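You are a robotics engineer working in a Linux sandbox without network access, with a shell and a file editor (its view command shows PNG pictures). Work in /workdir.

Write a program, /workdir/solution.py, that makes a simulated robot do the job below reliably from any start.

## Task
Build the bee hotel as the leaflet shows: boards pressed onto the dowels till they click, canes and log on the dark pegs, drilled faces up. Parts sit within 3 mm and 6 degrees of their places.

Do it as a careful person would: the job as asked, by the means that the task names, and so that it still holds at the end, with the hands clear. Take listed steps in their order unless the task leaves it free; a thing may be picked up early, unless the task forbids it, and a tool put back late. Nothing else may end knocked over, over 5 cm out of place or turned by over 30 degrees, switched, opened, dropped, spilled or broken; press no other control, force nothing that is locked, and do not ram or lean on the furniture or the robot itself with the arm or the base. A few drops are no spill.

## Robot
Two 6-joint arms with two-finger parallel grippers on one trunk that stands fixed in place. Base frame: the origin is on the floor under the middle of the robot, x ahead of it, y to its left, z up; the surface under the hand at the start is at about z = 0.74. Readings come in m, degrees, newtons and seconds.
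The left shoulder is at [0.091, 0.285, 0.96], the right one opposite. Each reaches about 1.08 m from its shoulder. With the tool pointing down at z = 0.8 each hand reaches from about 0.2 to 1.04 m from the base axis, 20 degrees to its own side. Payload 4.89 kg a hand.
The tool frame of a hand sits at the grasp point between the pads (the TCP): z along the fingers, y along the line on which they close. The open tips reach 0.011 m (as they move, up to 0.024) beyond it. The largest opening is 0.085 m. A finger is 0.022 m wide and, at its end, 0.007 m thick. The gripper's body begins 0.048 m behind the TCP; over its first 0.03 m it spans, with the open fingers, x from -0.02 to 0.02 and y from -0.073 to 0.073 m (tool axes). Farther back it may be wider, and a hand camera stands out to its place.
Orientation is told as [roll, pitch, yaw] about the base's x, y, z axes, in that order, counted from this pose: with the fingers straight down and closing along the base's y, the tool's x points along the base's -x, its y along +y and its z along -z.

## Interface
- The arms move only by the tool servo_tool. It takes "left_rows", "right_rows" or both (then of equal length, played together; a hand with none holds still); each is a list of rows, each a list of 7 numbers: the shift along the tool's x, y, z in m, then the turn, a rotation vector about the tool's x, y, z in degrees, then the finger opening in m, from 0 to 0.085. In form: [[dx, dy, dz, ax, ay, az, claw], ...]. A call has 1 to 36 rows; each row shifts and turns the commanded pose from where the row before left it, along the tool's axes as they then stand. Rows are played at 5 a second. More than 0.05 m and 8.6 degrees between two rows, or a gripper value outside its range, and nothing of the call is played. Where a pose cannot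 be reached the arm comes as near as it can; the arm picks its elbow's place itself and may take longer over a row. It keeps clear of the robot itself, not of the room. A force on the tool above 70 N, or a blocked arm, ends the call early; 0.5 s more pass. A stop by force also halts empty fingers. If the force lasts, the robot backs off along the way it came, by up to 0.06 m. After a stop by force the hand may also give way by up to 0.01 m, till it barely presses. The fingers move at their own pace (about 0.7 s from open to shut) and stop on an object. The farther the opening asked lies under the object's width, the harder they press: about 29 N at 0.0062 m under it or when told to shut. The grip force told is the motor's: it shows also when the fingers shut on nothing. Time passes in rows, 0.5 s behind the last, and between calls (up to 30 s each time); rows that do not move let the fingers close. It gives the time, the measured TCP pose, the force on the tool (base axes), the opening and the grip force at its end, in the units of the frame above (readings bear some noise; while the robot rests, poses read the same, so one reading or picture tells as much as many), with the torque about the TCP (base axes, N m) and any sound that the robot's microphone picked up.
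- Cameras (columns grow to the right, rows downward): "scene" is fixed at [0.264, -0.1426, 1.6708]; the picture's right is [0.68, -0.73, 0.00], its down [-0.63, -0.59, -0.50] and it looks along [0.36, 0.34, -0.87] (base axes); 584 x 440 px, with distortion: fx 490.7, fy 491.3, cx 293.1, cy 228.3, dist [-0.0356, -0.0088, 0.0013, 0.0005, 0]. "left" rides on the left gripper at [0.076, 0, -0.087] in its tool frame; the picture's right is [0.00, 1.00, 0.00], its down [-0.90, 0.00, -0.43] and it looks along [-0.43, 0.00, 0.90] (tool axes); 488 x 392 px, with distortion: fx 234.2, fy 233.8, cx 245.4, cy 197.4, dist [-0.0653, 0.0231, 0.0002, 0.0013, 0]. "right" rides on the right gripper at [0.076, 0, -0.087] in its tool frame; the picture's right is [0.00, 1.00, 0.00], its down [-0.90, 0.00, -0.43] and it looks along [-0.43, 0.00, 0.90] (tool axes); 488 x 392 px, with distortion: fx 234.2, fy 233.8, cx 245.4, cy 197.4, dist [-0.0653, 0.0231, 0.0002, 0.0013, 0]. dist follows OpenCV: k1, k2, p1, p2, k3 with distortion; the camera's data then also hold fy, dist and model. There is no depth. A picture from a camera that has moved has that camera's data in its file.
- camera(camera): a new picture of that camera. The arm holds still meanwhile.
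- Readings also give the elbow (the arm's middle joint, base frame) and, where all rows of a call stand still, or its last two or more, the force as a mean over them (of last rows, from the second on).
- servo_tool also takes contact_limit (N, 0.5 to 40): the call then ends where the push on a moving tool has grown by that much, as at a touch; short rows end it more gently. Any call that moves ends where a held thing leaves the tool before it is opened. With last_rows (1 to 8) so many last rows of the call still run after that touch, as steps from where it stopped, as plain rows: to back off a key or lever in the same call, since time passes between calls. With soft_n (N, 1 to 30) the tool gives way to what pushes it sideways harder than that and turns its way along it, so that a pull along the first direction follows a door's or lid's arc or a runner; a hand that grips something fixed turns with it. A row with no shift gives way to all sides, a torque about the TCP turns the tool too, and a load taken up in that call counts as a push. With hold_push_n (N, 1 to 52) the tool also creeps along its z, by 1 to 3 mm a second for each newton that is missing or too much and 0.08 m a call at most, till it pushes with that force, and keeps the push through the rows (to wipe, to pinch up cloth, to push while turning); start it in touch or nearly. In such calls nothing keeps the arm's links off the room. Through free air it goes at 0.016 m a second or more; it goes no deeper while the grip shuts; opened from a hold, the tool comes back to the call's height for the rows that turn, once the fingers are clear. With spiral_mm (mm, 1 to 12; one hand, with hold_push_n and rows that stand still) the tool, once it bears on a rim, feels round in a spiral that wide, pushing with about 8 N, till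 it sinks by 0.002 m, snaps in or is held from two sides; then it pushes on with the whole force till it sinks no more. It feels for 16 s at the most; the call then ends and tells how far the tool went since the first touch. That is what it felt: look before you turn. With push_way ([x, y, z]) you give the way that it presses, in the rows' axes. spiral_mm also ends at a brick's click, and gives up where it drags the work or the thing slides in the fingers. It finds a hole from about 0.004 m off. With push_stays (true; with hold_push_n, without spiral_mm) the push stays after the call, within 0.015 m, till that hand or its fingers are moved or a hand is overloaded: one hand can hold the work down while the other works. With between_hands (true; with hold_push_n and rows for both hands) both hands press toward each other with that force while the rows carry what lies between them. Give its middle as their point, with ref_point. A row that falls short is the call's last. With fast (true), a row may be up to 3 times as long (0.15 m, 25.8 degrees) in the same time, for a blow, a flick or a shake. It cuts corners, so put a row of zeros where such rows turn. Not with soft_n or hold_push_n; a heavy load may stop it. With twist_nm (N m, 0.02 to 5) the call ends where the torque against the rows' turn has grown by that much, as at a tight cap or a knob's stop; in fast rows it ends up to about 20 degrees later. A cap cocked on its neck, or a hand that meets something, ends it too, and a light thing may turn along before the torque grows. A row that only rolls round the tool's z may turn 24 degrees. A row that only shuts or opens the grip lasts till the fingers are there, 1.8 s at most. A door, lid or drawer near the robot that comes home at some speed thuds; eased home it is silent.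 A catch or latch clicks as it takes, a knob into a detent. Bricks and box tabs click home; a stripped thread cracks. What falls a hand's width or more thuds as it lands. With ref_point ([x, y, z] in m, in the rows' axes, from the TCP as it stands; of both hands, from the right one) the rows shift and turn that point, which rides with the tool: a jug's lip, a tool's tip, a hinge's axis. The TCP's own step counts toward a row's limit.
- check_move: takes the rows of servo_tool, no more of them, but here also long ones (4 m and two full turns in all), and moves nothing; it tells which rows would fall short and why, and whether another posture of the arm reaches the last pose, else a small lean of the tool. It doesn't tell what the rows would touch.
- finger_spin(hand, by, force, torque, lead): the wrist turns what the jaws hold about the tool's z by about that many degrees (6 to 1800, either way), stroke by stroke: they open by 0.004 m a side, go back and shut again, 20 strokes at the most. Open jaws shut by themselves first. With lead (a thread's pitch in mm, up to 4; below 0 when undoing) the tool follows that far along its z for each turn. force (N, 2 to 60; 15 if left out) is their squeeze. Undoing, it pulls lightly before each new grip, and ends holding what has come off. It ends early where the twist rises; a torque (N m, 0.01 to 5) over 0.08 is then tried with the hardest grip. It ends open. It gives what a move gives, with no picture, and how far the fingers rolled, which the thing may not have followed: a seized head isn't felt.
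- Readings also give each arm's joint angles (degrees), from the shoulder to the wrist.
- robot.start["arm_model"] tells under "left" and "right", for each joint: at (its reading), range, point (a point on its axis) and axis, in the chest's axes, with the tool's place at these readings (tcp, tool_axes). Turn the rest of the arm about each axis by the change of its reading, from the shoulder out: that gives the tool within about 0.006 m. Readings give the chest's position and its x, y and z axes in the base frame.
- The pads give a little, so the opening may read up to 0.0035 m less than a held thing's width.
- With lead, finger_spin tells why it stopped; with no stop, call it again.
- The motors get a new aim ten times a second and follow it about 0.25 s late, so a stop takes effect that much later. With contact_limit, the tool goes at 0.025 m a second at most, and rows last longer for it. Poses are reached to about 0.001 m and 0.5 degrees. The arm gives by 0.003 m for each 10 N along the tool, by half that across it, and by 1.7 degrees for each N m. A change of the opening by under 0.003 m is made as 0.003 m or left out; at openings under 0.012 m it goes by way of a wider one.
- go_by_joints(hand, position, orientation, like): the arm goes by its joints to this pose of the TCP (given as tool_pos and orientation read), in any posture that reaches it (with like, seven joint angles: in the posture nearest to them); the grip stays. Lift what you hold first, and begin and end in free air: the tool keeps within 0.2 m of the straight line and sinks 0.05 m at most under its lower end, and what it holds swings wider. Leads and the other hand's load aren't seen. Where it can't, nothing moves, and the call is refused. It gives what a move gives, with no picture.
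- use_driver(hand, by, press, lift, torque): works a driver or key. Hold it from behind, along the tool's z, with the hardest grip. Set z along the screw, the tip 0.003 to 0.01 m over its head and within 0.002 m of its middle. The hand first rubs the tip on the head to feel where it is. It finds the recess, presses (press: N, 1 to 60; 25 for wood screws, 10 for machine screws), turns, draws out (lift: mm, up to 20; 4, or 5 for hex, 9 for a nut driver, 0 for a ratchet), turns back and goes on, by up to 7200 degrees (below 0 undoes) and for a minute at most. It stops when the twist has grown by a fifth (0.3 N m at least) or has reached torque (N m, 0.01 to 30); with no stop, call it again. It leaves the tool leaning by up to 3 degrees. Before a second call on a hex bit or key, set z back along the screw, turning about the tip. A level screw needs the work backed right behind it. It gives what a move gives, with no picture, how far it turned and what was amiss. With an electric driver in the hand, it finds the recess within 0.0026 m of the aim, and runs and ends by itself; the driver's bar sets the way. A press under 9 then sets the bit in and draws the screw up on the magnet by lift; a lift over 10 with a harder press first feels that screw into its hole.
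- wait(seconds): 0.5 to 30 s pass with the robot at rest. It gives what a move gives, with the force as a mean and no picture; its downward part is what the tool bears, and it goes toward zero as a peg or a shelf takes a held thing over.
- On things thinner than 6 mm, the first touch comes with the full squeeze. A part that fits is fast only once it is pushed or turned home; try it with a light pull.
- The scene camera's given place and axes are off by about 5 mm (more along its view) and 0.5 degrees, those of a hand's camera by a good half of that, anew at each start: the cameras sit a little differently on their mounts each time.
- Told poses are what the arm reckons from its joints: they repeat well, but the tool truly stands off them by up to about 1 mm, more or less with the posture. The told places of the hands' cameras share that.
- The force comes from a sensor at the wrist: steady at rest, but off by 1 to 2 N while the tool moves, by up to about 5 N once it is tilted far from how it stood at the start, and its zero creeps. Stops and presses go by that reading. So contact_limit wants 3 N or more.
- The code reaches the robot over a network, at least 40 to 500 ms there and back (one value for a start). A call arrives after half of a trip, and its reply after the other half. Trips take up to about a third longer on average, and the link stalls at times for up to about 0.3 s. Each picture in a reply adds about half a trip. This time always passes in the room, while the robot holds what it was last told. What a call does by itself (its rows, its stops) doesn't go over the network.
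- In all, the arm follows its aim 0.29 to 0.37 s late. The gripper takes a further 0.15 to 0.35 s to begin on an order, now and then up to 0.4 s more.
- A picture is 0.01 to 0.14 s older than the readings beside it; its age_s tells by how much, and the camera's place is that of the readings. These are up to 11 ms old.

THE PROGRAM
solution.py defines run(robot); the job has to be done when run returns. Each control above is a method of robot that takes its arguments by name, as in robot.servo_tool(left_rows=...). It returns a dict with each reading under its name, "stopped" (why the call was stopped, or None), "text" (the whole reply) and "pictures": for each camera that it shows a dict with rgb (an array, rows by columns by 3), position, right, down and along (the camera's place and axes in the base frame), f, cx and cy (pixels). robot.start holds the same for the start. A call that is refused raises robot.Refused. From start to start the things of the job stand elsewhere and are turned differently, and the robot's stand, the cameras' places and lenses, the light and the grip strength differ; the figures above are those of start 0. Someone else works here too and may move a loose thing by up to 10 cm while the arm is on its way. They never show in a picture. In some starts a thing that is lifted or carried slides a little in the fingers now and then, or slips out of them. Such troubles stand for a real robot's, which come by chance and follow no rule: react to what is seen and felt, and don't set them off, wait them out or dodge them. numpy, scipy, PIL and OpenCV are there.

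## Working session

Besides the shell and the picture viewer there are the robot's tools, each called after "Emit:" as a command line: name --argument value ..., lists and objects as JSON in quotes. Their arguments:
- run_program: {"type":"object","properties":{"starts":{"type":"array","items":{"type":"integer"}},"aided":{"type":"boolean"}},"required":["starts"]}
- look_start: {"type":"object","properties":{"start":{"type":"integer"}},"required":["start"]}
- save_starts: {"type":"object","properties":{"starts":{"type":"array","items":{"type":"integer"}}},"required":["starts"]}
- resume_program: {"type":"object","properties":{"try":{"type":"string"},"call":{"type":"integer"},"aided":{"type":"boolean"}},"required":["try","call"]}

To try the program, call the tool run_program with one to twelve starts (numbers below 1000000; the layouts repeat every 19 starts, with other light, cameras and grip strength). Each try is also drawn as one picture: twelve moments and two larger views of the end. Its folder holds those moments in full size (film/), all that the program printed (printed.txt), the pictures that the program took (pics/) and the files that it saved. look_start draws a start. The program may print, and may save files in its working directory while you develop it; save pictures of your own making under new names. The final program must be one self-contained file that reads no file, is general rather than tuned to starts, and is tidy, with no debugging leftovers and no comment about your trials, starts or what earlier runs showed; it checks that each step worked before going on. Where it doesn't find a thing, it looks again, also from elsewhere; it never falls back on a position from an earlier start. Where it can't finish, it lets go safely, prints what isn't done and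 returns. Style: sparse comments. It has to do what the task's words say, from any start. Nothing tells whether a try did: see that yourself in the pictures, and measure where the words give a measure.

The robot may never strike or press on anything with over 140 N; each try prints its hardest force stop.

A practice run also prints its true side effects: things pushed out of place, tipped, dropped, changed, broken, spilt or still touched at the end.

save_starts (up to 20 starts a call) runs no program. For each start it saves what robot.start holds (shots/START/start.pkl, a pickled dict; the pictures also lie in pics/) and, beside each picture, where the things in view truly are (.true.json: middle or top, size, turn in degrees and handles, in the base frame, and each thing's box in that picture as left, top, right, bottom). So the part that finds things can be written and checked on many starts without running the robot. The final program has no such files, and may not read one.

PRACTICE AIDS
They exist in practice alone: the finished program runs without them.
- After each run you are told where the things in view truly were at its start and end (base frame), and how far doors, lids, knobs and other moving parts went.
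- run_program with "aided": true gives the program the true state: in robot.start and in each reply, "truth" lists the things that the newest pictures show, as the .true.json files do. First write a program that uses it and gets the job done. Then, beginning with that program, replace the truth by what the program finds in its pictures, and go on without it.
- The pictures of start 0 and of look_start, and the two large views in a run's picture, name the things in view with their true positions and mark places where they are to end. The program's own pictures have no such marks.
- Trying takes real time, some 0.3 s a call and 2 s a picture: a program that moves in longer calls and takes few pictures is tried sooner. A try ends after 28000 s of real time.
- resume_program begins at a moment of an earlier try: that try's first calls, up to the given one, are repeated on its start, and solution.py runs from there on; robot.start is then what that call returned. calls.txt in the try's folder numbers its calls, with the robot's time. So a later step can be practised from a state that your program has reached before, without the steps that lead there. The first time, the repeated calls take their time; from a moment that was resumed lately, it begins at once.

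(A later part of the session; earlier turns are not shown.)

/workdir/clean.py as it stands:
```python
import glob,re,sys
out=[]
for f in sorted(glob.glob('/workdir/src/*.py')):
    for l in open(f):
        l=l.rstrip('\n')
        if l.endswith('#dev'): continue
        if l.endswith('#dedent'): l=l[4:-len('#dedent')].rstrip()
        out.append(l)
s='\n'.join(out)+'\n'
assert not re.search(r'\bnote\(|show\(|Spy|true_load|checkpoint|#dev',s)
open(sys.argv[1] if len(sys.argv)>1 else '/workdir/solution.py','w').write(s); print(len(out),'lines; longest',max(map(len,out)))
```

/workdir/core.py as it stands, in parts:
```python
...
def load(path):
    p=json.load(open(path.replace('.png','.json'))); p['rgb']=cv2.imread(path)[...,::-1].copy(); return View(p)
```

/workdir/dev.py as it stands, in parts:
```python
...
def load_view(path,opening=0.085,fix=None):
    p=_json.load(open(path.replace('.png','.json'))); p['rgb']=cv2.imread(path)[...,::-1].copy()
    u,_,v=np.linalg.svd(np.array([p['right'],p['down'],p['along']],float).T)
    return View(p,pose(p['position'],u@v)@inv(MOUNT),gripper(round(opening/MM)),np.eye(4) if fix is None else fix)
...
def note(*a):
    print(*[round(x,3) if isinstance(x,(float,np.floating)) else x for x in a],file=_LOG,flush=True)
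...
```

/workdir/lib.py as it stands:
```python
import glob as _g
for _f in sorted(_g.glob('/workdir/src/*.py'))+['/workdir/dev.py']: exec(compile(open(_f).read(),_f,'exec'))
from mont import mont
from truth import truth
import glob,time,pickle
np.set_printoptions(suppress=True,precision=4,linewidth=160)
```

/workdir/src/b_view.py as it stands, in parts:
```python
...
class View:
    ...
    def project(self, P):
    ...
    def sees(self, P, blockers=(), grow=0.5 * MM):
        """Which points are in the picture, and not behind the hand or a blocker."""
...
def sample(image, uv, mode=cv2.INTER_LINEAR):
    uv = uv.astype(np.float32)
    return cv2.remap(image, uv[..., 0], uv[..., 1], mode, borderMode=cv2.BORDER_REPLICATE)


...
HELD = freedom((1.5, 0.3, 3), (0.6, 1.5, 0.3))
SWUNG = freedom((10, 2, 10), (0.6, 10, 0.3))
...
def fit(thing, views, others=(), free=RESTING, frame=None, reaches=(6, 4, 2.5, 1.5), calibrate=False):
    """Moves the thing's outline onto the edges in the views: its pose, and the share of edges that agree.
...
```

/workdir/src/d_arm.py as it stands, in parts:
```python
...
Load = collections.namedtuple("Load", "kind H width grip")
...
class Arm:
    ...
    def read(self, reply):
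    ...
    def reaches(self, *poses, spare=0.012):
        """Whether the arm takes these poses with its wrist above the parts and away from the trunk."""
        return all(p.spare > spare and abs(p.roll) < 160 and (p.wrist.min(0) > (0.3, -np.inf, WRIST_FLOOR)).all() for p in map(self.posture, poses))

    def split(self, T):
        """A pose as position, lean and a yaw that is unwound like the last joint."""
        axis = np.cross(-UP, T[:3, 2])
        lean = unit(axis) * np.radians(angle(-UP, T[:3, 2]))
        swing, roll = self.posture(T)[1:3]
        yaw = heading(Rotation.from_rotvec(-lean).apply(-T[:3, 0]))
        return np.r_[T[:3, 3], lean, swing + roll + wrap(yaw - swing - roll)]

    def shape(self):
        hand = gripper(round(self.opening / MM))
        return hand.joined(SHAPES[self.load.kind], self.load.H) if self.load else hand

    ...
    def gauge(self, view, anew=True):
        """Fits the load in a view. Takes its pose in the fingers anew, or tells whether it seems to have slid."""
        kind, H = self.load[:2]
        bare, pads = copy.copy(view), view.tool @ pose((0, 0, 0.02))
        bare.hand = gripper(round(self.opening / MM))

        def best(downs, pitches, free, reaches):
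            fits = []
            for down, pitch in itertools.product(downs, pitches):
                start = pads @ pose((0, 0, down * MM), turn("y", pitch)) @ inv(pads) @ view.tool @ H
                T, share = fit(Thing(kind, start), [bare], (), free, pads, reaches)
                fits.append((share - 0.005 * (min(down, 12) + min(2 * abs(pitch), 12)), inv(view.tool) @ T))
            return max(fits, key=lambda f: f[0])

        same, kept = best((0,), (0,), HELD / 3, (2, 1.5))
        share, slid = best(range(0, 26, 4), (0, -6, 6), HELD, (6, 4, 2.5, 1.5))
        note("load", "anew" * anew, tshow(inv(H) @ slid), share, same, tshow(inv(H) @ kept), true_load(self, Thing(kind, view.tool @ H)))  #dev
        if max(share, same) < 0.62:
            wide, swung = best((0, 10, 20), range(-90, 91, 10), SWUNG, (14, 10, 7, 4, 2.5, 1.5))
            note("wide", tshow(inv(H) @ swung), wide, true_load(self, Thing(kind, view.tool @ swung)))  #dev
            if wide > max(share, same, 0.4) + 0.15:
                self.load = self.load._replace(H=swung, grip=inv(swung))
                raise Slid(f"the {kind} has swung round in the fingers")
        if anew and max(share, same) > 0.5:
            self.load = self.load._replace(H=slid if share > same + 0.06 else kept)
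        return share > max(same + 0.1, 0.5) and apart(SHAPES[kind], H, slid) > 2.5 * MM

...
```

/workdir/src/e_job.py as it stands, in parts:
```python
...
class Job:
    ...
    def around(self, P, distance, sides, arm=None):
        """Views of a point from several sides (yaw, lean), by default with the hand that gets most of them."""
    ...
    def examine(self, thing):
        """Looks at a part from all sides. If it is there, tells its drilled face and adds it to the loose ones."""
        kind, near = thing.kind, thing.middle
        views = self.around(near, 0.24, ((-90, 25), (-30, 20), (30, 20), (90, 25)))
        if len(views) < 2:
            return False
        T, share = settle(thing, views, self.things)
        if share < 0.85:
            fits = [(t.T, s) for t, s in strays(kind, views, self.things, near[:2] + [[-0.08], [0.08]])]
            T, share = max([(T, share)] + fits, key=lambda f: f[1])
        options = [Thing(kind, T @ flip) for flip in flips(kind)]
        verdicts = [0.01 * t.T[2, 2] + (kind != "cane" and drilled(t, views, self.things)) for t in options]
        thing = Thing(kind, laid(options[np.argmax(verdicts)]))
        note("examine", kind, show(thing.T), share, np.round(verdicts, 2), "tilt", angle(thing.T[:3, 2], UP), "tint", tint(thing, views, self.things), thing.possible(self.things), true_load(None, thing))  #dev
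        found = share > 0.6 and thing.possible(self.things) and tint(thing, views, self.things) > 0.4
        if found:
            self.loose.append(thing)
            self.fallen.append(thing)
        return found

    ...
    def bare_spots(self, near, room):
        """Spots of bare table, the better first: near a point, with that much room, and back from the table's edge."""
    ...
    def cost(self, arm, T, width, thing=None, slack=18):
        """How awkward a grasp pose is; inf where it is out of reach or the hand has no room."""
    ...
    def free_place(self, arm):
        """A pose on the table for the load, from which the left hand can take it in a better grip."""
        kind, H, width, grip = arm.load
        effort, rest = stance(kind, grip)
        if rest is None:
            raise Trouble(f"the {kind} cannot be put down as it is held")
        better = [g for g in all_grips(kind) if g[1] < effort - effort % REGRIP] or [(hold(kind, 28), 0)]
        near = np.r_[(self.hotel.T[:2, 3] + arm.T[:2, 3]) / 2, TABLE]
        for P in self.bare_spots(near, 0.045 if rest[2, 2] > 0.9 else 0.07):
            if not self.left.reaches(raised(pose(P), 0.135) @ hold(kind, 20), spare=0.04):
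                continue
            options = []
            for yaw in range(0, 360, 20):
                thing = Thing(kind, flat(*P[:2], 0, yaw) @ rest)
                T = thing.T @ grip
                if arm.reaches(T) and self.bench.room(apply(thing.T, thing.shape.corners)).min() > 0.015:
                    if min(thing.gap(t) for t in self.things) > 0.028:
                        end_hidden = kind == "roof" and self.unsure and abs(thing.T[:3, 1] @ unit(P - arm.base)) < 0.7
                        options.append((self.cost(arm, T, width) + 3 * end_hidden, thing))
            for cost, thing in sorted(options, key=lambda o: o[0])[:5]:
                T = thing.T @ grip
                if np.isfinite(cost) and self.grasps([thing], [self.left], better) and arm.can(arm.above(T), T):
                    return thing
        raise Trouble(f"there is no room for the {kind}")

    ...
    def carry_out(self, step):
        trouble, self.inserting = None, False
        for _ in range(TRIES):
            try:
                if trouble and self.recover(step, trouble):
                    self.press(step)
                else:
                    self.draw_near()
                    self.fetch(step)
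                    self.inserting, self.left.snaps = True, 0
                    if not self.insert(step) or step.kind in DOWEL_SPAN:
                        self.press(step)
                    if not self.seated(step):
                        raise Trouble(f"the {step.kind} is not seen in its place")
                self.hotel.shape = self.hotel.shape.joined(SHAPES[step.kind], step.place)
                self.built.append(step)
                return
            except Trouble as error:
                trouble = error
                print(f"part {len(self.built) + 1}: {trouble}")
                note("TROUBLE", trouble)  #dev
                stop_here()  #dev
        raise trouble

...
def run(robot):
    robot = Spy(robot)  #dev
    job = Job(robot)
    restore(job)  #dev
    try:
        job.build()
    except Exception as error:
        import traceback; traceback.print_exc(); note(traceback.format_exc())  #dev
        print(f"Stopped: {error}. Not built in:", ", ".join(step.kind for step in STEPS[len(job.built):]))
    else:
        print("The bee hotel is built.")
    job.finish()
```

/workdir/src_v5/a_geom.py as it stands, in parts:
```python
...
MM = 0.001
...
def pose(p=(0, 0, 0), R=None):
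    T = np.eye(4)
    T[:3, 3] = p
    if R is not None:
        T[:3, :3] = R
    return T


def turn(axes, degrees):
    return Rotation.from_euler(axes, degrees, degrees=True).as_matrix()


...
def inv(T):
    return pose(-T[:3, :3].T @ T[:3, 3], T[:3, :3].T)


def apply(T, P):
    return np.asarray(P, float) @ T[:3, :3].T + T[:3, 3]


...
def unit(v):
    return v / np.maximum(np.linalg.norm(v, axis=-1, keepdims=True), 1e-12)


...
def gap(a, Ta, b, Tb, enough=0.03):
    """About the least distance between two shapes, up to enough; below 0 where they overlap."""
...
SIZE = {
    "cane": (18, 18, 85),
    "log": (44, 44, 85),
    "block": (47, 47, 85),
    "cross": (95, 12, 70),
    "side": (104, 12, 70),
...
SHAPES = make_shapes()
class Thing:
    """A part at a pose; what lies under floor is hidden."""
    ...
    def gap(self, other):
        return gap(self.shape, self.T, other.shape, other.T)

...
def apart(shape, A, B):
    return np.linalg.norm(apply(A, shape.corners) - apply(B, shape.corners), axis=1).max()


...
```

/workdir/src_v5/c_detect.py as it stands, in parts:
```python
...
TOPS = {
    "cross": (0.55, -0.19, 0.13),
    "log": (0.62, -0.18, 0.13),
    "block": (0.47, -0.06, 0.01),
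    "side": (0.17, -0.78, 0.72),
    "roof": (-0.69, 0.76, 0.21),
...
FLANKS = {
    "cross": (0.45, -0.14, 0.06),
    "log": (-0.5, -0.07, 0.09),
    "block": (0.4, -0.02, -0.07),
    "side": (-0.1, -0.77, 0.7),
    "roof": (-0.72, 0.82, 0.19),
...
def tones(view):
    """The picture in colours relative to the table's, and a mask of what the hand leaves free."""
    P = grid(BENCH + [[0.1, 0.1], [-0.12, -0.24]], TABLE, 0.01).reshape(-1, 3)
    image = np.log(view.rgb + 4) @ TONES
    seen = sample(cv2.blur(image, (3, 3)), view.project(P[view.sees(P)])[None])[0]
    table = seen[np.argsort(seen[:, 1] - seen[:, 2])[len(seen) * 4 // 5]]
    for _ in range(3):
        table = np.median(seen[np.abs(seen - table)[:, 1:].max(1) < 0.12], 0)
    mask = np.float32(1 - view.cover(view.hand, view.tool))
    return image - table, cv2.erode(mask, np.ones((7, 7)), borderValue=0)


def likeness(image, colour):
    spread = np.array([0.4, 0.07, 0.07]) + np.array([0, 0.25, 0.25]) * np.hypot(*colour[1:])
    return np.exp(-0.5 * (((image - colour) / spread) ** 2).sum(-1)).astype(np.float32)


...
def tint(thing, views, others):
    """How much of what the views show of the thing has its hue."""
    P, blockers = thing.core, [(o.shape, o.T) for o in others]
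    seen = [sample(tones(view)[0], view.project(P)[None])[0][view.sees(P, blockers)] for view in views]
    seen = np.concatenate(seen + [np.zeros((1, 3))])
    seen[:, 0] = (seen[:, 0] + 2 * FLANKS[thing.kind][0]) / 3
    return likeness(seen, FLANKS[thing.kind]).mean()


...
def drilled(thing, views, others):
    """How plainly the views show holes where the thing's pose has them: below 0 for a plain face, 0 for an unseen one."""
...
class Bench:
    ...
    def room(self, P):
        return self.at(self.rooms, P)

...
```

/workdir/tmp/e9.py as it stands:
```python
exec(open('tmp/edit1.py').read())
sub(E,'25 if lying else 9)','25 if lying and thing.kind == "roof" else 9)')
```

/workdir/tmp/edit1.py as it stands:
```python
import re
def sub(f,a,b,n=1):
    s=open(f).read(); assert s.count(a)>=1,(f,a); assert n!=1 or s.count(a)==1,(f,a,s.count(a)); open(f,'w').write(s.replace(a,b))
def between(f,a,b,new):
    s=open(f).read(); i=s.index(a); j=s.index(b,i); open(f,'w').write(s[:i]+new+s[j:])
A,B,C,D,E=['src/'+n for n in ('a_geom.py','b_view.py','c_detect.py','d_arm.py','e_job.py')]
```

```bash
cd /workdir; export OMP_NUM_THREADS=1 OPENBLAS_NUM_THREADS=1; cat > tmp/e2.py <<'EOF'
exec(open('tmp/edit1.py').read())
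between(D,'        def best(downs, pitches, free, reaches):','        note("load"','''        def best(shifts, downs, pitches, free, reaches):
            fits = []
            for x, down, pitch in itertools.product(shifts, downs, pitches):
                start = pads @ pose((x * MM, 0, down * MM), turn("y", pitch)) @ inv(pads) @ view.tool @ H
                T, share = fit(Thing(kind, start), [bare], (), free, pads, reaches)
                T = inv(view.tool) @ T
                doubt = 0.005 * (min(down, 12) + min(2 * abs(pitch), 12)) + 1.5 * max(apart(SHAPES[kind], H, T) - 0.035, 0)
                fits.append((share - doubt, T))
            return max(fits, key=lambda f: f[0])

        same, kept = best((0,), (0,), (0,), HELD / 3, (2, 1.5))
        share, slid = best((0,), range(0, 26, 4), (0, -6, 6), HELD, (6, 4, 2.5, 1.5))
''')
sub(D,'best((0, 10, 20), range(-90, 91, 10), SWUNG','best((0, -20, 20), (0, 10, 20), range(-70, 71, 10), SWUNG')
sub(C,'''    seen = sample(cv2.blur(image, (3, 3)), view.project(P[view.sees(P)])[None])[0]
''','''    seen = sample(cv2.blur(image, (3, 3)), view.project(P)[None])[0][view.sees(P)]
    if len(seen) < 50:
        seen = image[: len(image) // 2].reshape(-1, 3)
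''')
sub(C,'''    seen[:, 0] = (seen[:, 0] + 2 * FLANKS[thing.kind][0]) / 3
    return likeness(seen, FLANKS[thing.kind]).mean()
''','''    likes = [likeness(seen * (1 / 3, 1, 1) + (2 / 3 * colour[0], 0, 0), colour) for colour in (FLANKS[thing.kind], TOPS[thing.kind])]
    return np.max(likes, 0).mean()
''')
sub(E,'''        verdicts = [0.01 * t.T[2, 2] + (kind != "cane" and drilled(t, views, self.things)) for t in options]
''','''        verdicts = np.array([0.01 * t.T[2, 2] + (kind != "cane" and drilled(t, views, self.things)) for t in options])
        if kind != "cane" and share > 0.6 and np.sort(verdicts)[-2] > verdicts.max() - 0.1:
            behind = self.around(near, 0.24, ((-145, 20), (145, 20)))
            verdicts += [drilled(t, behind, self.things) for t in options]
''')
sub(E,'''        for P in self.bare_spots(near, 0.045 if rest[2, 2] > 0.9 else 0.07):
''','''        spots = self.bare_spots(near, 0.045 if rest[2, 2] > 0.9 else 0.07)
        for show_ends, P in itertools.product((True, False) if kind == "roof" and self.unsure else (False,), spots):
''')
sub(E,'''                if arm.reaches(T) and self.bench.room(apply(thing.T, thing.shape.corners)).min() > 0.015:
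                    if min(thing.gap(t) for t in self.things) > 0.028:
                        end_hidden = kind == "roof" and self.unsure and abs(thing.T[:3, 1] @ unit(P - arm.base)) < 0.7
                        options.append((self.cost(arm, T, width) + 3 * end_hidden, thing))
''','''                if show_ends and abs(thing.T[:3, 1] @ unit(P - arm.base)) < 0.7 or not arm.reaches(T):
                    continue
                if self.bench.room(apply(thing.T, thing.shape.corners)).min() > 0.015 and min(thing.gap(t) for t in self.things) > 0.028:
                    options.append((self.cost(arm, T, width), thing))
''')
sub(E,'''            except Trouble as error:
                trouble = error
''','''            except Exception as error:
                trouble = error
                import traceback; isinstance(error, Trouble) or note(traceback.format_exc())  #dev
''')
EOF
python3 tmp/e2.py; cat > t66.py <<'EOF'
from lib import *
import lib,sys; lib.note=lambda *a:None
class R: start=pickle.load(open('shots/20/start.pkl','rb'))
arm=Arm(R,'left')
for s,kind,sh,f,H,Ht in pickle.load(open('tmp/swung.pkl','rb'))[int(sys.argv[1])::2]:
    view=load_view(f,SIZE[kind][1]*MM); arm.opening=SIZE[kind][1]*MM; arm.load=Load(kind,H,SIZE[kind][1],inv(H))
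    try: arm.gauge(view); r='-'
    except Slid: r='slid'
    print(s,kind,r,'%.0f'%(apart(SHAPES[kind],arm.load.H,Ht)*1000),end='; ')
EOF
(python3 t66.py 0 > tmp/o0.txt & python3 t66.py 1 > tmp/o1.txt; wait); cat tmp/o0.txt tmp/o1.txt; python3 - <<'EOF'
from lib import *
import lib; lib.note=lambda *a:None
d='runs/041_start71/pics/'
fs=sorted(glob.glob(d+'*.png')); print([f[-12:-4] for f in fs if 395<int(f.split('/')[-1].split('_')[0])<440])
EOF
```

```text
71 side slid 109; 71 cane slid 2; 72 side slid 0; 72 cane slid 5; 73 roof slid 0; 74 roof slid 4; 74 log slid 1; 75 cane slid 3; 76 roof slid 27; 71 roof slid 2; 71 log slid 7; 72 roof slid 74; 73 side slid 0; 73 cane slid 10; 74 cane slid 5; 75 roof slid 6; 75 log slid 0; ['397_left', '406_left', '409_left', '412_left', '416_left', '421_left', '424_left', '427_left', '430_left', '35_right', '38_right']
```

```bash
cd /workdir && export OMP_NUM_THREADS=1 OPENBLAS_NUM_THREADS=1 && python3 clean.py && python3 -m py_compile solution.py && wc solution.py && grep -n "note(\|#dev\|open(\|pickle\|truth" solution.py | head; python3 -m pyflakes solution.py 2>/dev/null | head
```

```text
1720 lines; longest 148
 1720 10783 82689 solution.py
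```

```bash
cd /workdir && sed -n 1,520p solution.py
```

```text
"""Builds the bee hotel in the leaflet's order, finding every part with the hand cameras."""
import collections
import contextlib
import copy
import functools
import itertools

import cv2
import numpy as np
from scipy.spatial.transform import Rotation

# ---------------------------------------------------------------- poses

MM = 0.001
TABLE = 0.74
UP = np.array([0.0, 0.0, 1.0])
DOWN = np.diag([-1.0, 1.0, -1.0])


def pose(p=(0, 0, 0), R=None):
    T = np.eye(4)
    T[:3, 3] = p
    if R is not None:
        T[:3, :3] = R
    return T


def turn(axes, degrees):
    return Rotation.from_euler(axes, degrees, degrees=True).as_matrix()


def flat(x, y, z, degrees=0.0):
    return pose((x, y, z), turn("z", degrees))


def nudge(v):
    return pose(v[:3], Rotation.from_rotvec(v[3:]).as_matrix())


def twist(T):
    return np.r_[T[:3, 3], Rotation.from_matrix(T[:3, :3]).as_rotvec()]


def inv(T):
    return pose(-T[:3, :3].T @ T[:3, 3], T[:3, :3].T)


def apply(T, P):
    return np.asarray(P, float) @ T[:3, :3].T + T[:3, 3]


def shifted(T, v):
    return pose(v) @ T


def raised(T, dz):
    return shifted(T, dz * UP)


def unit(v):
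    return v / np.maximum(np.linalg.norm(v, axis=-1, keepdims=True), 1e-12)


def heading(v):
    return np.degrees(np.arctan2(v[1], v[0]))


def wrap(degrees, period=360):
    return (degrees + period / 2) % period - period / 2


def angle(a, b):
    return np.degrees(np.arccos(np.clip(unit(a) @ unit(b), -1, 1)))


# ---------------------------------------------------------------- shapes


class Solid:
    """A prism over an anticlockwise outline; levels are (height, scale) pairs. Given in mm."""

    def __init__(self, outline, levels, smooth=False, axes=np.eye(3)):
        outline = np.asarray(outline, float)
        n, m, middle = len(outline), len(levels), outline.mean(0)
        rings = [np.c_[middle + (outline - middle) * k, np.full(n, z)] for z, k in levels]
        V = np.concatenate(rings) * MM
        i = np.arange(n)
        j = (i + 1) % n
        sides = [unit(np.cross(V[k * n + j] - V[k * n + i], V[k * n + n + i] - V[k * n + i])) for k in range(m - 1)]
        normals = np.r_[np.concatenate(sides), [-UP, UP]]
        self.depths = (normals * np.r_[V[:-n], V[[0, -1]]]).sum(1)
        self.normals, self.corners = normals @ axes.T, V @ axes.T
        foot, top = np.full(n, len(normals) - 2), np.full(n, len(normals) - 1)
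        edges = []
        for k in range(m):
            below, above = (k * n - n + i if k else foot), (k * n + i if k < m - 1 else top)
            edges.append(np.c_[k * n + i, k * n + j, below, above, np.full(n, 0 < k < m - 1)])
            if k < m - 1:
                edges.append(np.c_[k * n + j, k * n + n + j, k * n + i, k * n + j, np.full(n, smooth)])
        self.edges = np.concatenate(edges)
        self.middle = self.corners.mean(0)
        self.radius = np.linalg.norm(self.corners - self.middle, axis=1).max()

    def moved(self, T):
        new = copy.copy(self)
        new.normals, new.corners, new.middle = self.normals @ T[:3, :3].T, apply(T, self.corners), apply(T, self.middle)
        new.depths = self.depths + new.normals @ T[:3, 3]
        return new

    def hit(self, eye, rays, grow):
        """How far along each ray from the eye the solid begins; inf where it is missed."""
        out = np.full(len(rays), np.inf)
        along = (rays @ (self.middle - eye) / (rays * rays).sum(1)).clip(0)
        miss = np.linalg.norm(eye + rays * along[:, None] - self.middle, axis=1)
        near = np.flatnonzero(miss < self.radius + 2 * abs(grow))
        if len(near):
            slope = rays[near] @ self.normals.T
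            slope[np.abs(slope) < 1e-12] = 1e-12
            t = (self.depths + grow - self.normals @ eye) / slope
            enter, leave = np.where(slope < 0, t, 0).max(1).clip(0), np.where(slope > 0, t, np.inf).min(1)
            out[near] = np.where(enter < leave, enter, np.inf)
        return out


class Shape:
    """Solids, and drilled holes that show only as outlines."""

    def __init__(self, solids, holes=()):
        self.solids, self.holes = list(solids), list(holes)
        ends, planes, soft = [], [], []
        for solid in self.solids + self.holes:
            e = solid.edges
            if solid in self.holes:
                e = e[e[:, 3] == len(solid.normals) - 1][:, [0, 1, 3, 3, 4]]
            ends.append(solid.corners[e[:, :2]])
            planes.append(np.c_[solid.normals, solid.depths][e[:, 2:4]])
            soft.append(e[:, 4] > 0)
        self.ends, self.planes, self.soft = map(np.concatenate, (ends, planes, soft))
        self.corners = np.concatenate([s.corners for s in self.solids])
        self.middle = (self.corners.min(0) + self.corners.max(0)) / 2
        self.radius = np.linalg.norm(self.corners - self.middle, axis=1).max()
        self.wire = self.along(np.ones(len(self.ends), bool), 4 * MM)[0]

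    def joined(self, other, T):
        return Shape(self.solids + [s.moved(T) for s in other.solids], self.holes + [s.moved(T) for s in other.holes])

    def along(self, chosen, step):
        a, d = self.ends[chosen, 0], self.ends[chosen, 1] - self.ends[chosen, 0]
        length = np.linalg.norm(d, axis=1)
        end = np.cumsum(length)
        s = np.arange(step / 2, length.sum(), step)
        k = np.searchsorted(end, s).clip(0, len(end) - 1)
        return a[k] + d[k] * (1 - (end[k] - s) / length[k])[:, None], unit(d[k])

    def outline(self, eye, step):
        """Points and directions along the edges that face the eye."""
        front = self.planes[..., :3] @ eye > self.planes[..., 3]
        return self.along(np.where(self.soft, front[:, 0] ^ front[:, 1], front.any(1)), step)

    def hit(self, eye, rays, grow=0.0):
        return np.min([s.hit(eye, rays, grow) for s in self.solids], axis=0)

    def distances(self, P):
        return np.min([(P @ s.normals.T - s.depths).max(1) for s in self.solids], axis=0)


def gap(a, Ta, b, Tb, enough=0.03):
    """About the least distance between two shapes, up to enough; below 0 where they overlap."""
    T = inv(Ta) @ Tb
    least = enough
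    for one, other, into in ((a, b, T), (b, a, inv(T))):
        P = apply(into, other.wire)
        P = P[np.linalg.norm(P - one.middle, axis=1) < one.radius + enough]
        if not len(P):
            break
        least = min(least, one.distances(P).min())
    return least


def box(lx, ly, z0, z1, x=0, y=0, degrees=0):
    outline = np.array([[-1, -1], [1, -1], [1, 1], [-1, 1]]) * [lx / 2, ly / 2]
    return Solid(outline @ turn("z", degrees)[:2, :2].T + [x, y], [(z0, 1), (z1, 1)])


def rod(diameter, levels, x=0, y=0, n=12):
    a = np.arange(n) * 2 * np.pi / n
    r = diameter / 2 / np.cos(np.pi / n) ** 0.6
    return Solid(np.c_[x + r * np.cos(a), y + r * np.sin(a)], levels, smooth=True)


def hole(diameter, x=0, y=0):
    return rod(diameter, [(84.9, 1), (85.1, 1)], x, y)


def tip(opening):
    """How far the finger tips reach beyond the TCP."""
    return 0.024 - 0.057 * (1 - np.sqrt(1 - ((opening / 2 - 0.006) / 0.057) ** 2))


@functools.lru_cache(None)
def gripper(opening_mm, whole=False):
    h, t = opening_mm / 2, tip(opening_mm * MM) / MM
    across = np.array([[0, 0, 1.0], [1, 0, 0], [0, 1, 0]])
    profiles = [
        ([(h, t - 41), (h + 7, t - 41), (h + 7, t), (h, t)], 11),
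        ([(h + 7, t - 45), (h + 14, t - 45), (h + 14, t - 7), (h + 7, t - 7)], 8),
        ([(h, t - 56), (h + 36, t - 56), (h + 33, t - 47), (h + 16, t - 40), (h, t - 40)], 14),
        ([(7, -100), (76, -100), (76, -78), (h + 36, t - 54), (h, t - 54), (7, -82)], 18),
    ]
    solids = [Solid(p, [(-w, 1), (w, 1)], axes=turn("z", a) @ across) for p, w in profiles for a in (0, 180)]
    solids.append(Solid([(-45, -100), (45, -100), (28, -54), (16, -48), (-16, -48), (-28, -54)], [(-22, 1), (22, 1)], axes=across))
    if whole:
        solids += [rod(90, [(-290, 1), (-85, 1)]), box(55, 40, -120, -72, x=73), box(28, 50, -130, -75, x=-42)]
    return Shape(solids)


# ---------------------------------------------------------------- the kit

SIZE = {
    "cane": (18, 18, 85),
    "log": (44, 44, 85),
    "block": (47, 47, 85),
    "cross": (95, 12, 70),
    "side": (104, 12, 70),
    "roof": (100, 12, 100),
}
ROUND = ("cane", "log")
DOWEL_SPAN = {"cross": 28, "side": 38, "roof": 33}
PLATE = 0.012
PIN = 0.016


Step = collections.namedtuple("Step", "kind place depth along aside slant")


def part(kind, x, y, degrees=0, depth=28, along=0, aside=(0, 0), slant=0):
    """A place on the back board (mm, y toward the ridge), the grip for it, and the detour round its neighbours.

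    With slant the part goes in leaning by that many degrees, which leaves a finger room beside its neighbours.
    """
    return Step(kind, flat(x * MM, y * MM, 0, degrees), depth, along, np.r_[aside, 0] * MM, slant)


STEPS = (
    [part("cane", x, -8.5, aside=(3, 0)) for x in (-38, -19, 0, 19, 38)]
    + [part("cross", 0, -8.5 + 15.8 * s, depth=15, aside=(0, 3 * s), slant=-14 * s) for s in (-1, 1)]
    + [part("cross", 0, -84.5)]
    + [part("side", 54 * s, -38.5, 90, along=-14, aside=(3 * s, 0)) for s in (-1, 1)]
    + [part("block", 23.75 * s, -54.5, 45 - 45 * s, depth=20, aside=(3, 0)) for s in (-1, 1)]
    + [part("log", 0, 38.3, 90)]
    + [part("cane", 33.45 * s, 24.4, -28 * s, depth=18, aside=(2 * s, 2)) for s in (-1, 1)]
    + [part("roof", 39.95 * s, 42.5, -45 * s, depth=17, aside=(4 * s, 0)) for s in (-1, 1)]
)


def make_shapes():
    tall = [(0, 1), (85, 1)]
    grid = itertools.product((-1, 0, 1), repeat=2)
    shapes = {kind: Shape([box(*SIZE[kind][:2], 0, SIZE[kind][2])]) for kind in DOWEL_SPAN}
    shapes["cane"] = Shape([rod(17, tall, n=16)], [hole(10.6)])
    shapes["log"] = Shape([rod(42.5, tall, n=24)], [hole(6.5)])
    shapes["block"] = Shape([box(47, 47, 0, 85)], [hole(6 if i * j else 8, 14 * i, 14 * j) for i, j in grid])
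    eave = [(60, 14), (71.1, 2.9), (79.6, 11.4), (60, 31)]
    plate = [(60, -90.5), (60, 31), (0, 91), (-60, 31), (-60, -90.5)]
    solids = [box(12, 12, 0, 100, 0, 82.5, 45)]
    solids += [Solid(p, [(-12, 1), (0, 1)]) for p in (plate, eave, [(-x, y) for x, y in eave[::-1]])]
    for kind, T, *_ in STEPS:
        if kind in ROUND:
            solids.append(rod(9.7, [(0, 1), (12, 1), (16, 0.5)], *T[:2, 3] / MM))
        elif kind in DOWEL_SPAN:
            for s in (-1, 1):
                x, y, _ = apply(T, (s * DOWEL_SPAN[kind] * MM, 0, 0)) / MM
                solids.append(rod(6, [(0, 1), (12, 1), (14.5, 0.6)], x, y, 8))
    shapes["back"] = Shape(solids)
    shapes["rack"] = Shape([box(72, 60, -8, 18)])
    shapes["stand"] = Shape([box(48, 48, -12, 0), rod(8, [(0, 1), (16, 1)])])
    return shapes


SHAPES = make_shapes()


class Thing:
    """A part at a pose; what lies under floor is hidden."""

    def __init__(self, kind, T, floor=TABLE, shape=None):
        self.kind, self.T, self.floor, self.shape = kind, T, floor, shape or SHAPES[kind]

    @property
    def middle(self):
        return apply(self.T, self.shape.middle)

    @property
    def core(self):
        return apply(self.T, 0.7 * self.shape.wire + 0.3 * self.shape.middle)

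    @property
    def upright(self):
        return self.T[2, 2] > 0.9

    def gap(self, other):
        return gap(self.shape, self.T, other.shape, other.T)

    def distances(self, P):
        return self.shape.distances(apply(inv(self.T), P))

    def possible(self, others):
        """Whether it lies on the table or on something low, and not inside one of the others."""
        P = self.core
        return TABLE - 7 * MM < P[:, 2].min() < TABLE + 0.13 and all(np.mean(o.distances(P) < 0) < 0.2 for o in others)


def lowest(shape, T):
    return apply(T, shape.corners)[:, 2].min()


def on_table(kind, R):
    T = pose(R=R) @ pose(-SHAPES[kind].middle)
    return raised(T, TABLE - lowest(SHAPES[kind], T))


def laid(thing):
    """The thing's pose with a face level where it nearly is, and on the table where it nearly is."""
    R = thing.T[:3, :3]
    if thing.kind in ROUND:
        R = R @ turn("z", heading(R[2]))
    k = np.argmax(np.abs(R[2]))
    axis = R[:, k] * np.sign(R[2, k])
    if angle(axis, UP) < 3:
        R = Rotation.from_rotvec(np.cross(axis, UP)).as_matrix() @ R
    T = pose(thing.middle, R) @ pose(-thing.shape.middle)
    height = lowest(thing.shape, T) - TABLE
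    return raised(T, -height) if height < 3 * MM else T


def apart(shape, A, B):
    return np.linalg.norm(apply(A, shape.corners) - apply(B, shape.corners), axis=1).max()


def turns(kind):
    """The turns about its own upright that leave a part the same."""
    return [flat(0, 0, 0, a) for a in range(0, 360, 15 if kind in ROUND else 90 if kind == "block" else 180)]


def flips(kind):
    """The turns that leave a part's outline the same, but may bring another face to the bottom."""
    middle = pose(SHAPES[kind].middle)
    return [middle @ pose(R=turn("y", a)) @ inv(middle) for a in range(0, 360, 90 if kind == "roof" else 180)]


def marks(kind):
    """Points on the drilled face: where it is dark with holes, and where it is plain."""
    if kind in DOWEL_SPAN:
        return [np.array([(s * (DOWEL_SPAN[kind] + x), 0, 0) for s in (-1, 1) for x in xs]) * MM for xs in ((-1, 1), (-8, 8))]
    if kind == "block":
        return [np.array([(x, y, 85) for x in xs for y in xs]) * MM for xs in ((-14, 0, 14), (-7, 7))]
    return [np.array([turn("z", a) @ (r, 0, 85) for a in range(0, 360, 20)]) * MM for r in (12.5, 18.5)]


# ---------------------------------------------------------------- grips: the tool's pose in the frame of a part

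WRIST = (0, 0, -0.242)
WRIST_FLOOR = 0.905
REGRIP = 14


def hold(kind, depth, along=0, lean=0):
    """A grip by the top, closing along the part's y. Given in mm."""
    _, width, height = SIZE[kind]
    return pose((along * MM, 0, (height - depth) * MM), turn("y", lean) @ DOWN) @ pose((0, 0, -tip(width * MM)))


def breadth(kind, grip):
    return SIZE[kind][np.argmax(np.abs(grip[:3, 1]))]


def over_table(T, width):
    """Whether the hand keeps off the table, shut on that width (mm) and opened from it."""
    corners = np.concatenate([gripper(w, True).corners for w in (width, min(width + 18, 85))])
    return (apply(T, corners)[:, 2] > TABLE + np.where(corners[:, 2] < -0.04, 8, 0.8) * MM).all()


def stance(kind, grip):
    """How a part in that grip is best put down, and at what cost: upright, else one regrip from it, else two."""
    options = [(np.inf, None)]
    for regrips, axis, degrees in ((0, "y", 0), (1, "y", 90), (1, "y", -90), (2, "y", 180), (2, "x", 90), (2, "x", -90)):
        T = on_table(kind, turn(axis, degrees))
        lean = angle((T @ grip)[:3, 2], -UP)
        if apply(T @ grip, WRIST)[2] > WRIST_FLOOR + 3 * MM and over_table(T @ grip, breadth(kind, grip)):
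            options.append((REGRIP * regrips + (lean / 40) ** 2, T))
    return min(options, key=lambda o: o[0])


@functools.lru_cache(None)
def all_grips(kind):
    """Grips all round a part that allow to put it down, each with its cost."""
    shape, found = SHAPES[kind], []
    for roll in (0, 90, -90) if SIZE[kind][2] < 75 else (0,):
        frame = pose(shape.middle, turn("x", roll))
        length, width, height = np.round(np.abs(frame[:3, :3].T @ SIZE[kind])).astype(int)
        palm = Shape([box(36, width - 2, -45, -22)])
        spots = [np.linspace(-1, 1, 7 if width == 12 else 5) * (e / 2 - (4 if width == 12 else 14)) if e > 50 else (0,) for e in (length, height)]
        for x, z, degrees, beyond in itertools.product(*spots, range(0, 360, 15), (12, 5, 0, -2) if width > 12 else (12, 0)):
            grip = frame @ pose((x * MM, 0, z * MM), turn("y", degrees)) @ pose((0, 0, beyond * MM - tip(width * MM)))
            if gap(palm, grip, shape, np.eye(4), MM) > 0:
                found.append((grip, stance(kind, grip)[0] + (12 - beyond) / 10 + (x * x + z * z) / 3000))
    return [(grip, cost) for grip, cost in found if np.isfinite(cost)]


# ---------------------------------------------------------------- pictures

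MOUNT = pose((0.076, 0, -0.087), turn("zy", [90, -25.42]))
GAMMA = 1.6


class View:
    """A hand camera's picture, with that hand's pose and shape and the correction of the camera's mount."""

    def __init__(self, picture, tool, hand, fix):
        self.tool, self.hand, self.fix = tool, hand, fix
        self.focal = np.array([picture["f"], picture.get("fy", picture["f"])])
        self.centre = np.array([picture["cx"], picture["cy"]])
        self.dist = np.array(picture.get("dist", np.zeros(5)), float)
        self.rgb = np.asarray(picture["rgb"], np.float32)[..., :3]
        self.size = np.array(self.rgb.shape[1::-1])

    @property
    def T(self):
        return self.tool @ MOUNT @ self.fix

    def project(self, P):
        T = self.T
        c = (P - T[:3, 3]) @ T[:3, :3]
        depth = np.maximum(c[..., 2], 1e-3)
        x, y = c[..., 0] / depth, c[..., 1] / depth
        r = np.minimum(x * x + y * y, 4)
        k1, k2, p1, p2, k3 = self.dist
        g = 1 + r * (k1 + r * (k2 + r * k3))
        uv = [x * g + 2 * p1 * x * y + p2 * (r + 2 * x * x), y * g + p1 * (r + 2 * y * y) + 2 * p2 * x * y]
        return np.stack(uv, -1) * self.focal + self.centre

    def sees(self, P, blockers=(), grow=0.5 * MM):
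        """Which points are in the picture, and not behind the hand or a blocker."""
        uv = self.project(P)
        seen = ((uv > 3) & (uv < self.size - 4)).all(1)
        eye = self.T[:3, 3]
        for shape, T, by in [(self.hand, self.tool, 0.5 * MM)] + [(s, T, grow) for s, T in blockers]:
            if seen.any():
                seen[seen] = shape.hit(apply(inv(T), eye), (P[seen] - eye) @ T[:3, :3], by) > 1
        return seen

    def cover(self, shape, T):
        """A mask of where a shape lies in the picture."""
        mask = np.zeros(self.rgb.shape[:2], np.uint8)
        for solid in shape.solids:
            P = solid.corners[solid.edges[:, :2]]
            P = apply(T, (P[:, :1] + np.linspace(0, 1, 12)[:, None] * (P[:, 1:] - P[:, :1])).reshape(-1, 3))
            P = P[apply(inv(self.T), P)[:, 2] > 0.02]
            if len(P):
                cv2.fillConvexPoly(mask, cv2.convexHull(self.project(P).astype(np.int32)), 1)
        return mask

    def edges(self, shape, T, blockers, floor, pixels=2.5):
        """The shape's visible edges as points and directions in its own frame."""
        eye = apply(inv(T), self.T[:3, 3])
        P, D = shape.outline(eye, pixels * np.linalg.norm(eye - shape.middle) / self.focal[0])
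        W = apply(T, P)
        keep = (W[:, 2] > floor + 2 * MM) & self.sees(W, blockers)
        if keep.any():
            keep[keep] = shape.hit(eye, P[keep] - eye, -0.2 * MM) > 1
        return P[keep], D[keep]

    def match(self, W, directions, reach):
        """Looks across each edge point for a step in colour: normals, places along them, strengths, weights."""
        uv = self.project(W)
        tangent = self.project(W + 1e-4 * directions) - uv
        stretch = np.linalg.norm(tangent, axis=1) * np.linalg.norm(W - self.T[:3, 3], axis=1) / (1e-4 * self.focal[0])
        tangent = unit(tangent)
        normal = tangent[:, ::-1] * [1, -1]
        offsets = np.arange(-reach - 1.5, reach + 1.6, 0.5)
        line = uv[:, None] + offsets[:, None] * normal[:, None]
        profile = sum(sample(self.rgb, line + k * tangent[:, None], cv2.INTER_CUBIC) for k in (-1, 0, 1)).clip(0) / 3
        contrast, g = (np.linalg.norm(p[:, 4:] - p[:, :-4] + p[:, 3:-1] - p[:, 1:-3], axis=2) for p in (profile, profile**GAMMA))
        contrast = (contrast / np.sqrt(profile[:, 2:-2].sum(2) + 40))[:, 1:-1] * (g[:, 1:-1] > g[:, :-2]) * (g[:, 1:-1] >= g[:, 2:])
        offsets = offsets[3:-3]
        k = np.argmax(contrast * np.exp(-((offsets / reach) ** 2)), 1)
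        i = np.arange(len(k))
        a, b, c = g[i, k], g[i, k + 1], g[i, k + 2]
        offset = offsets[k] + 0.25 * np.clip((a - c) / np.minimum(a - 2 * b + c, -1e-6), -1, 1)
        return normal, (uv * normal).sum(1) + offset, np.clip((contrast[i, k] - 0.4) / 1.2, 0, 1), stretch.clip(0, 1)

    def errors(self, W, normal, target):
        """Pixel errors across the edges, and their gradients by the points."""
        here = (self.project(W) * normal).sum(1)
        gradient = np.stack([(self.project(W + d) * normal).sum(1) - here for d in np.eye(3) * 1e-5], 1) / 1e-5
        return here - target, gradient


def sample(image, uv, mode=cv2.INTER_LINEAR):
    uv = uv.astype(np.float32)
    return cv2.remap(image, uv[..., 0], uv[..., 1], mode, borderMode=cv2.BORDER_REPLICATE)


def freedom(mm, degrees):
    return np.r_[np.array(mm) * MM, np.radians(degrees)]


RESTING = freedom((30, 30, 0.5), (0.1, 0.1, 20))
TUMBLED = freedom((10, 10, 10), (10, 10, 10))
HELD = freedom((1.5, 0.3, 3), (0.6, 1.5, 0.3))
SWUNG = freedom((10, 2, 10), (0.6, 10, 0.3))
SEATED = freedom((1.5, 1.5, 1), (2, 2, 1))
CAMERA = freedom((3, 3, 3), (0.4, 0.4, 0.4))


def levers(W, gradient, frame):
    return np.c_[gradient @ frame[:3, :3], np.cross(W - frame[:3, 3], gradient) @ frame[:3, :3]]


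def fit(thing, views, others=(), free=RESTING, frame=None, reaches=(6, 4, 2.5, 1.5), calibrate=False):
```

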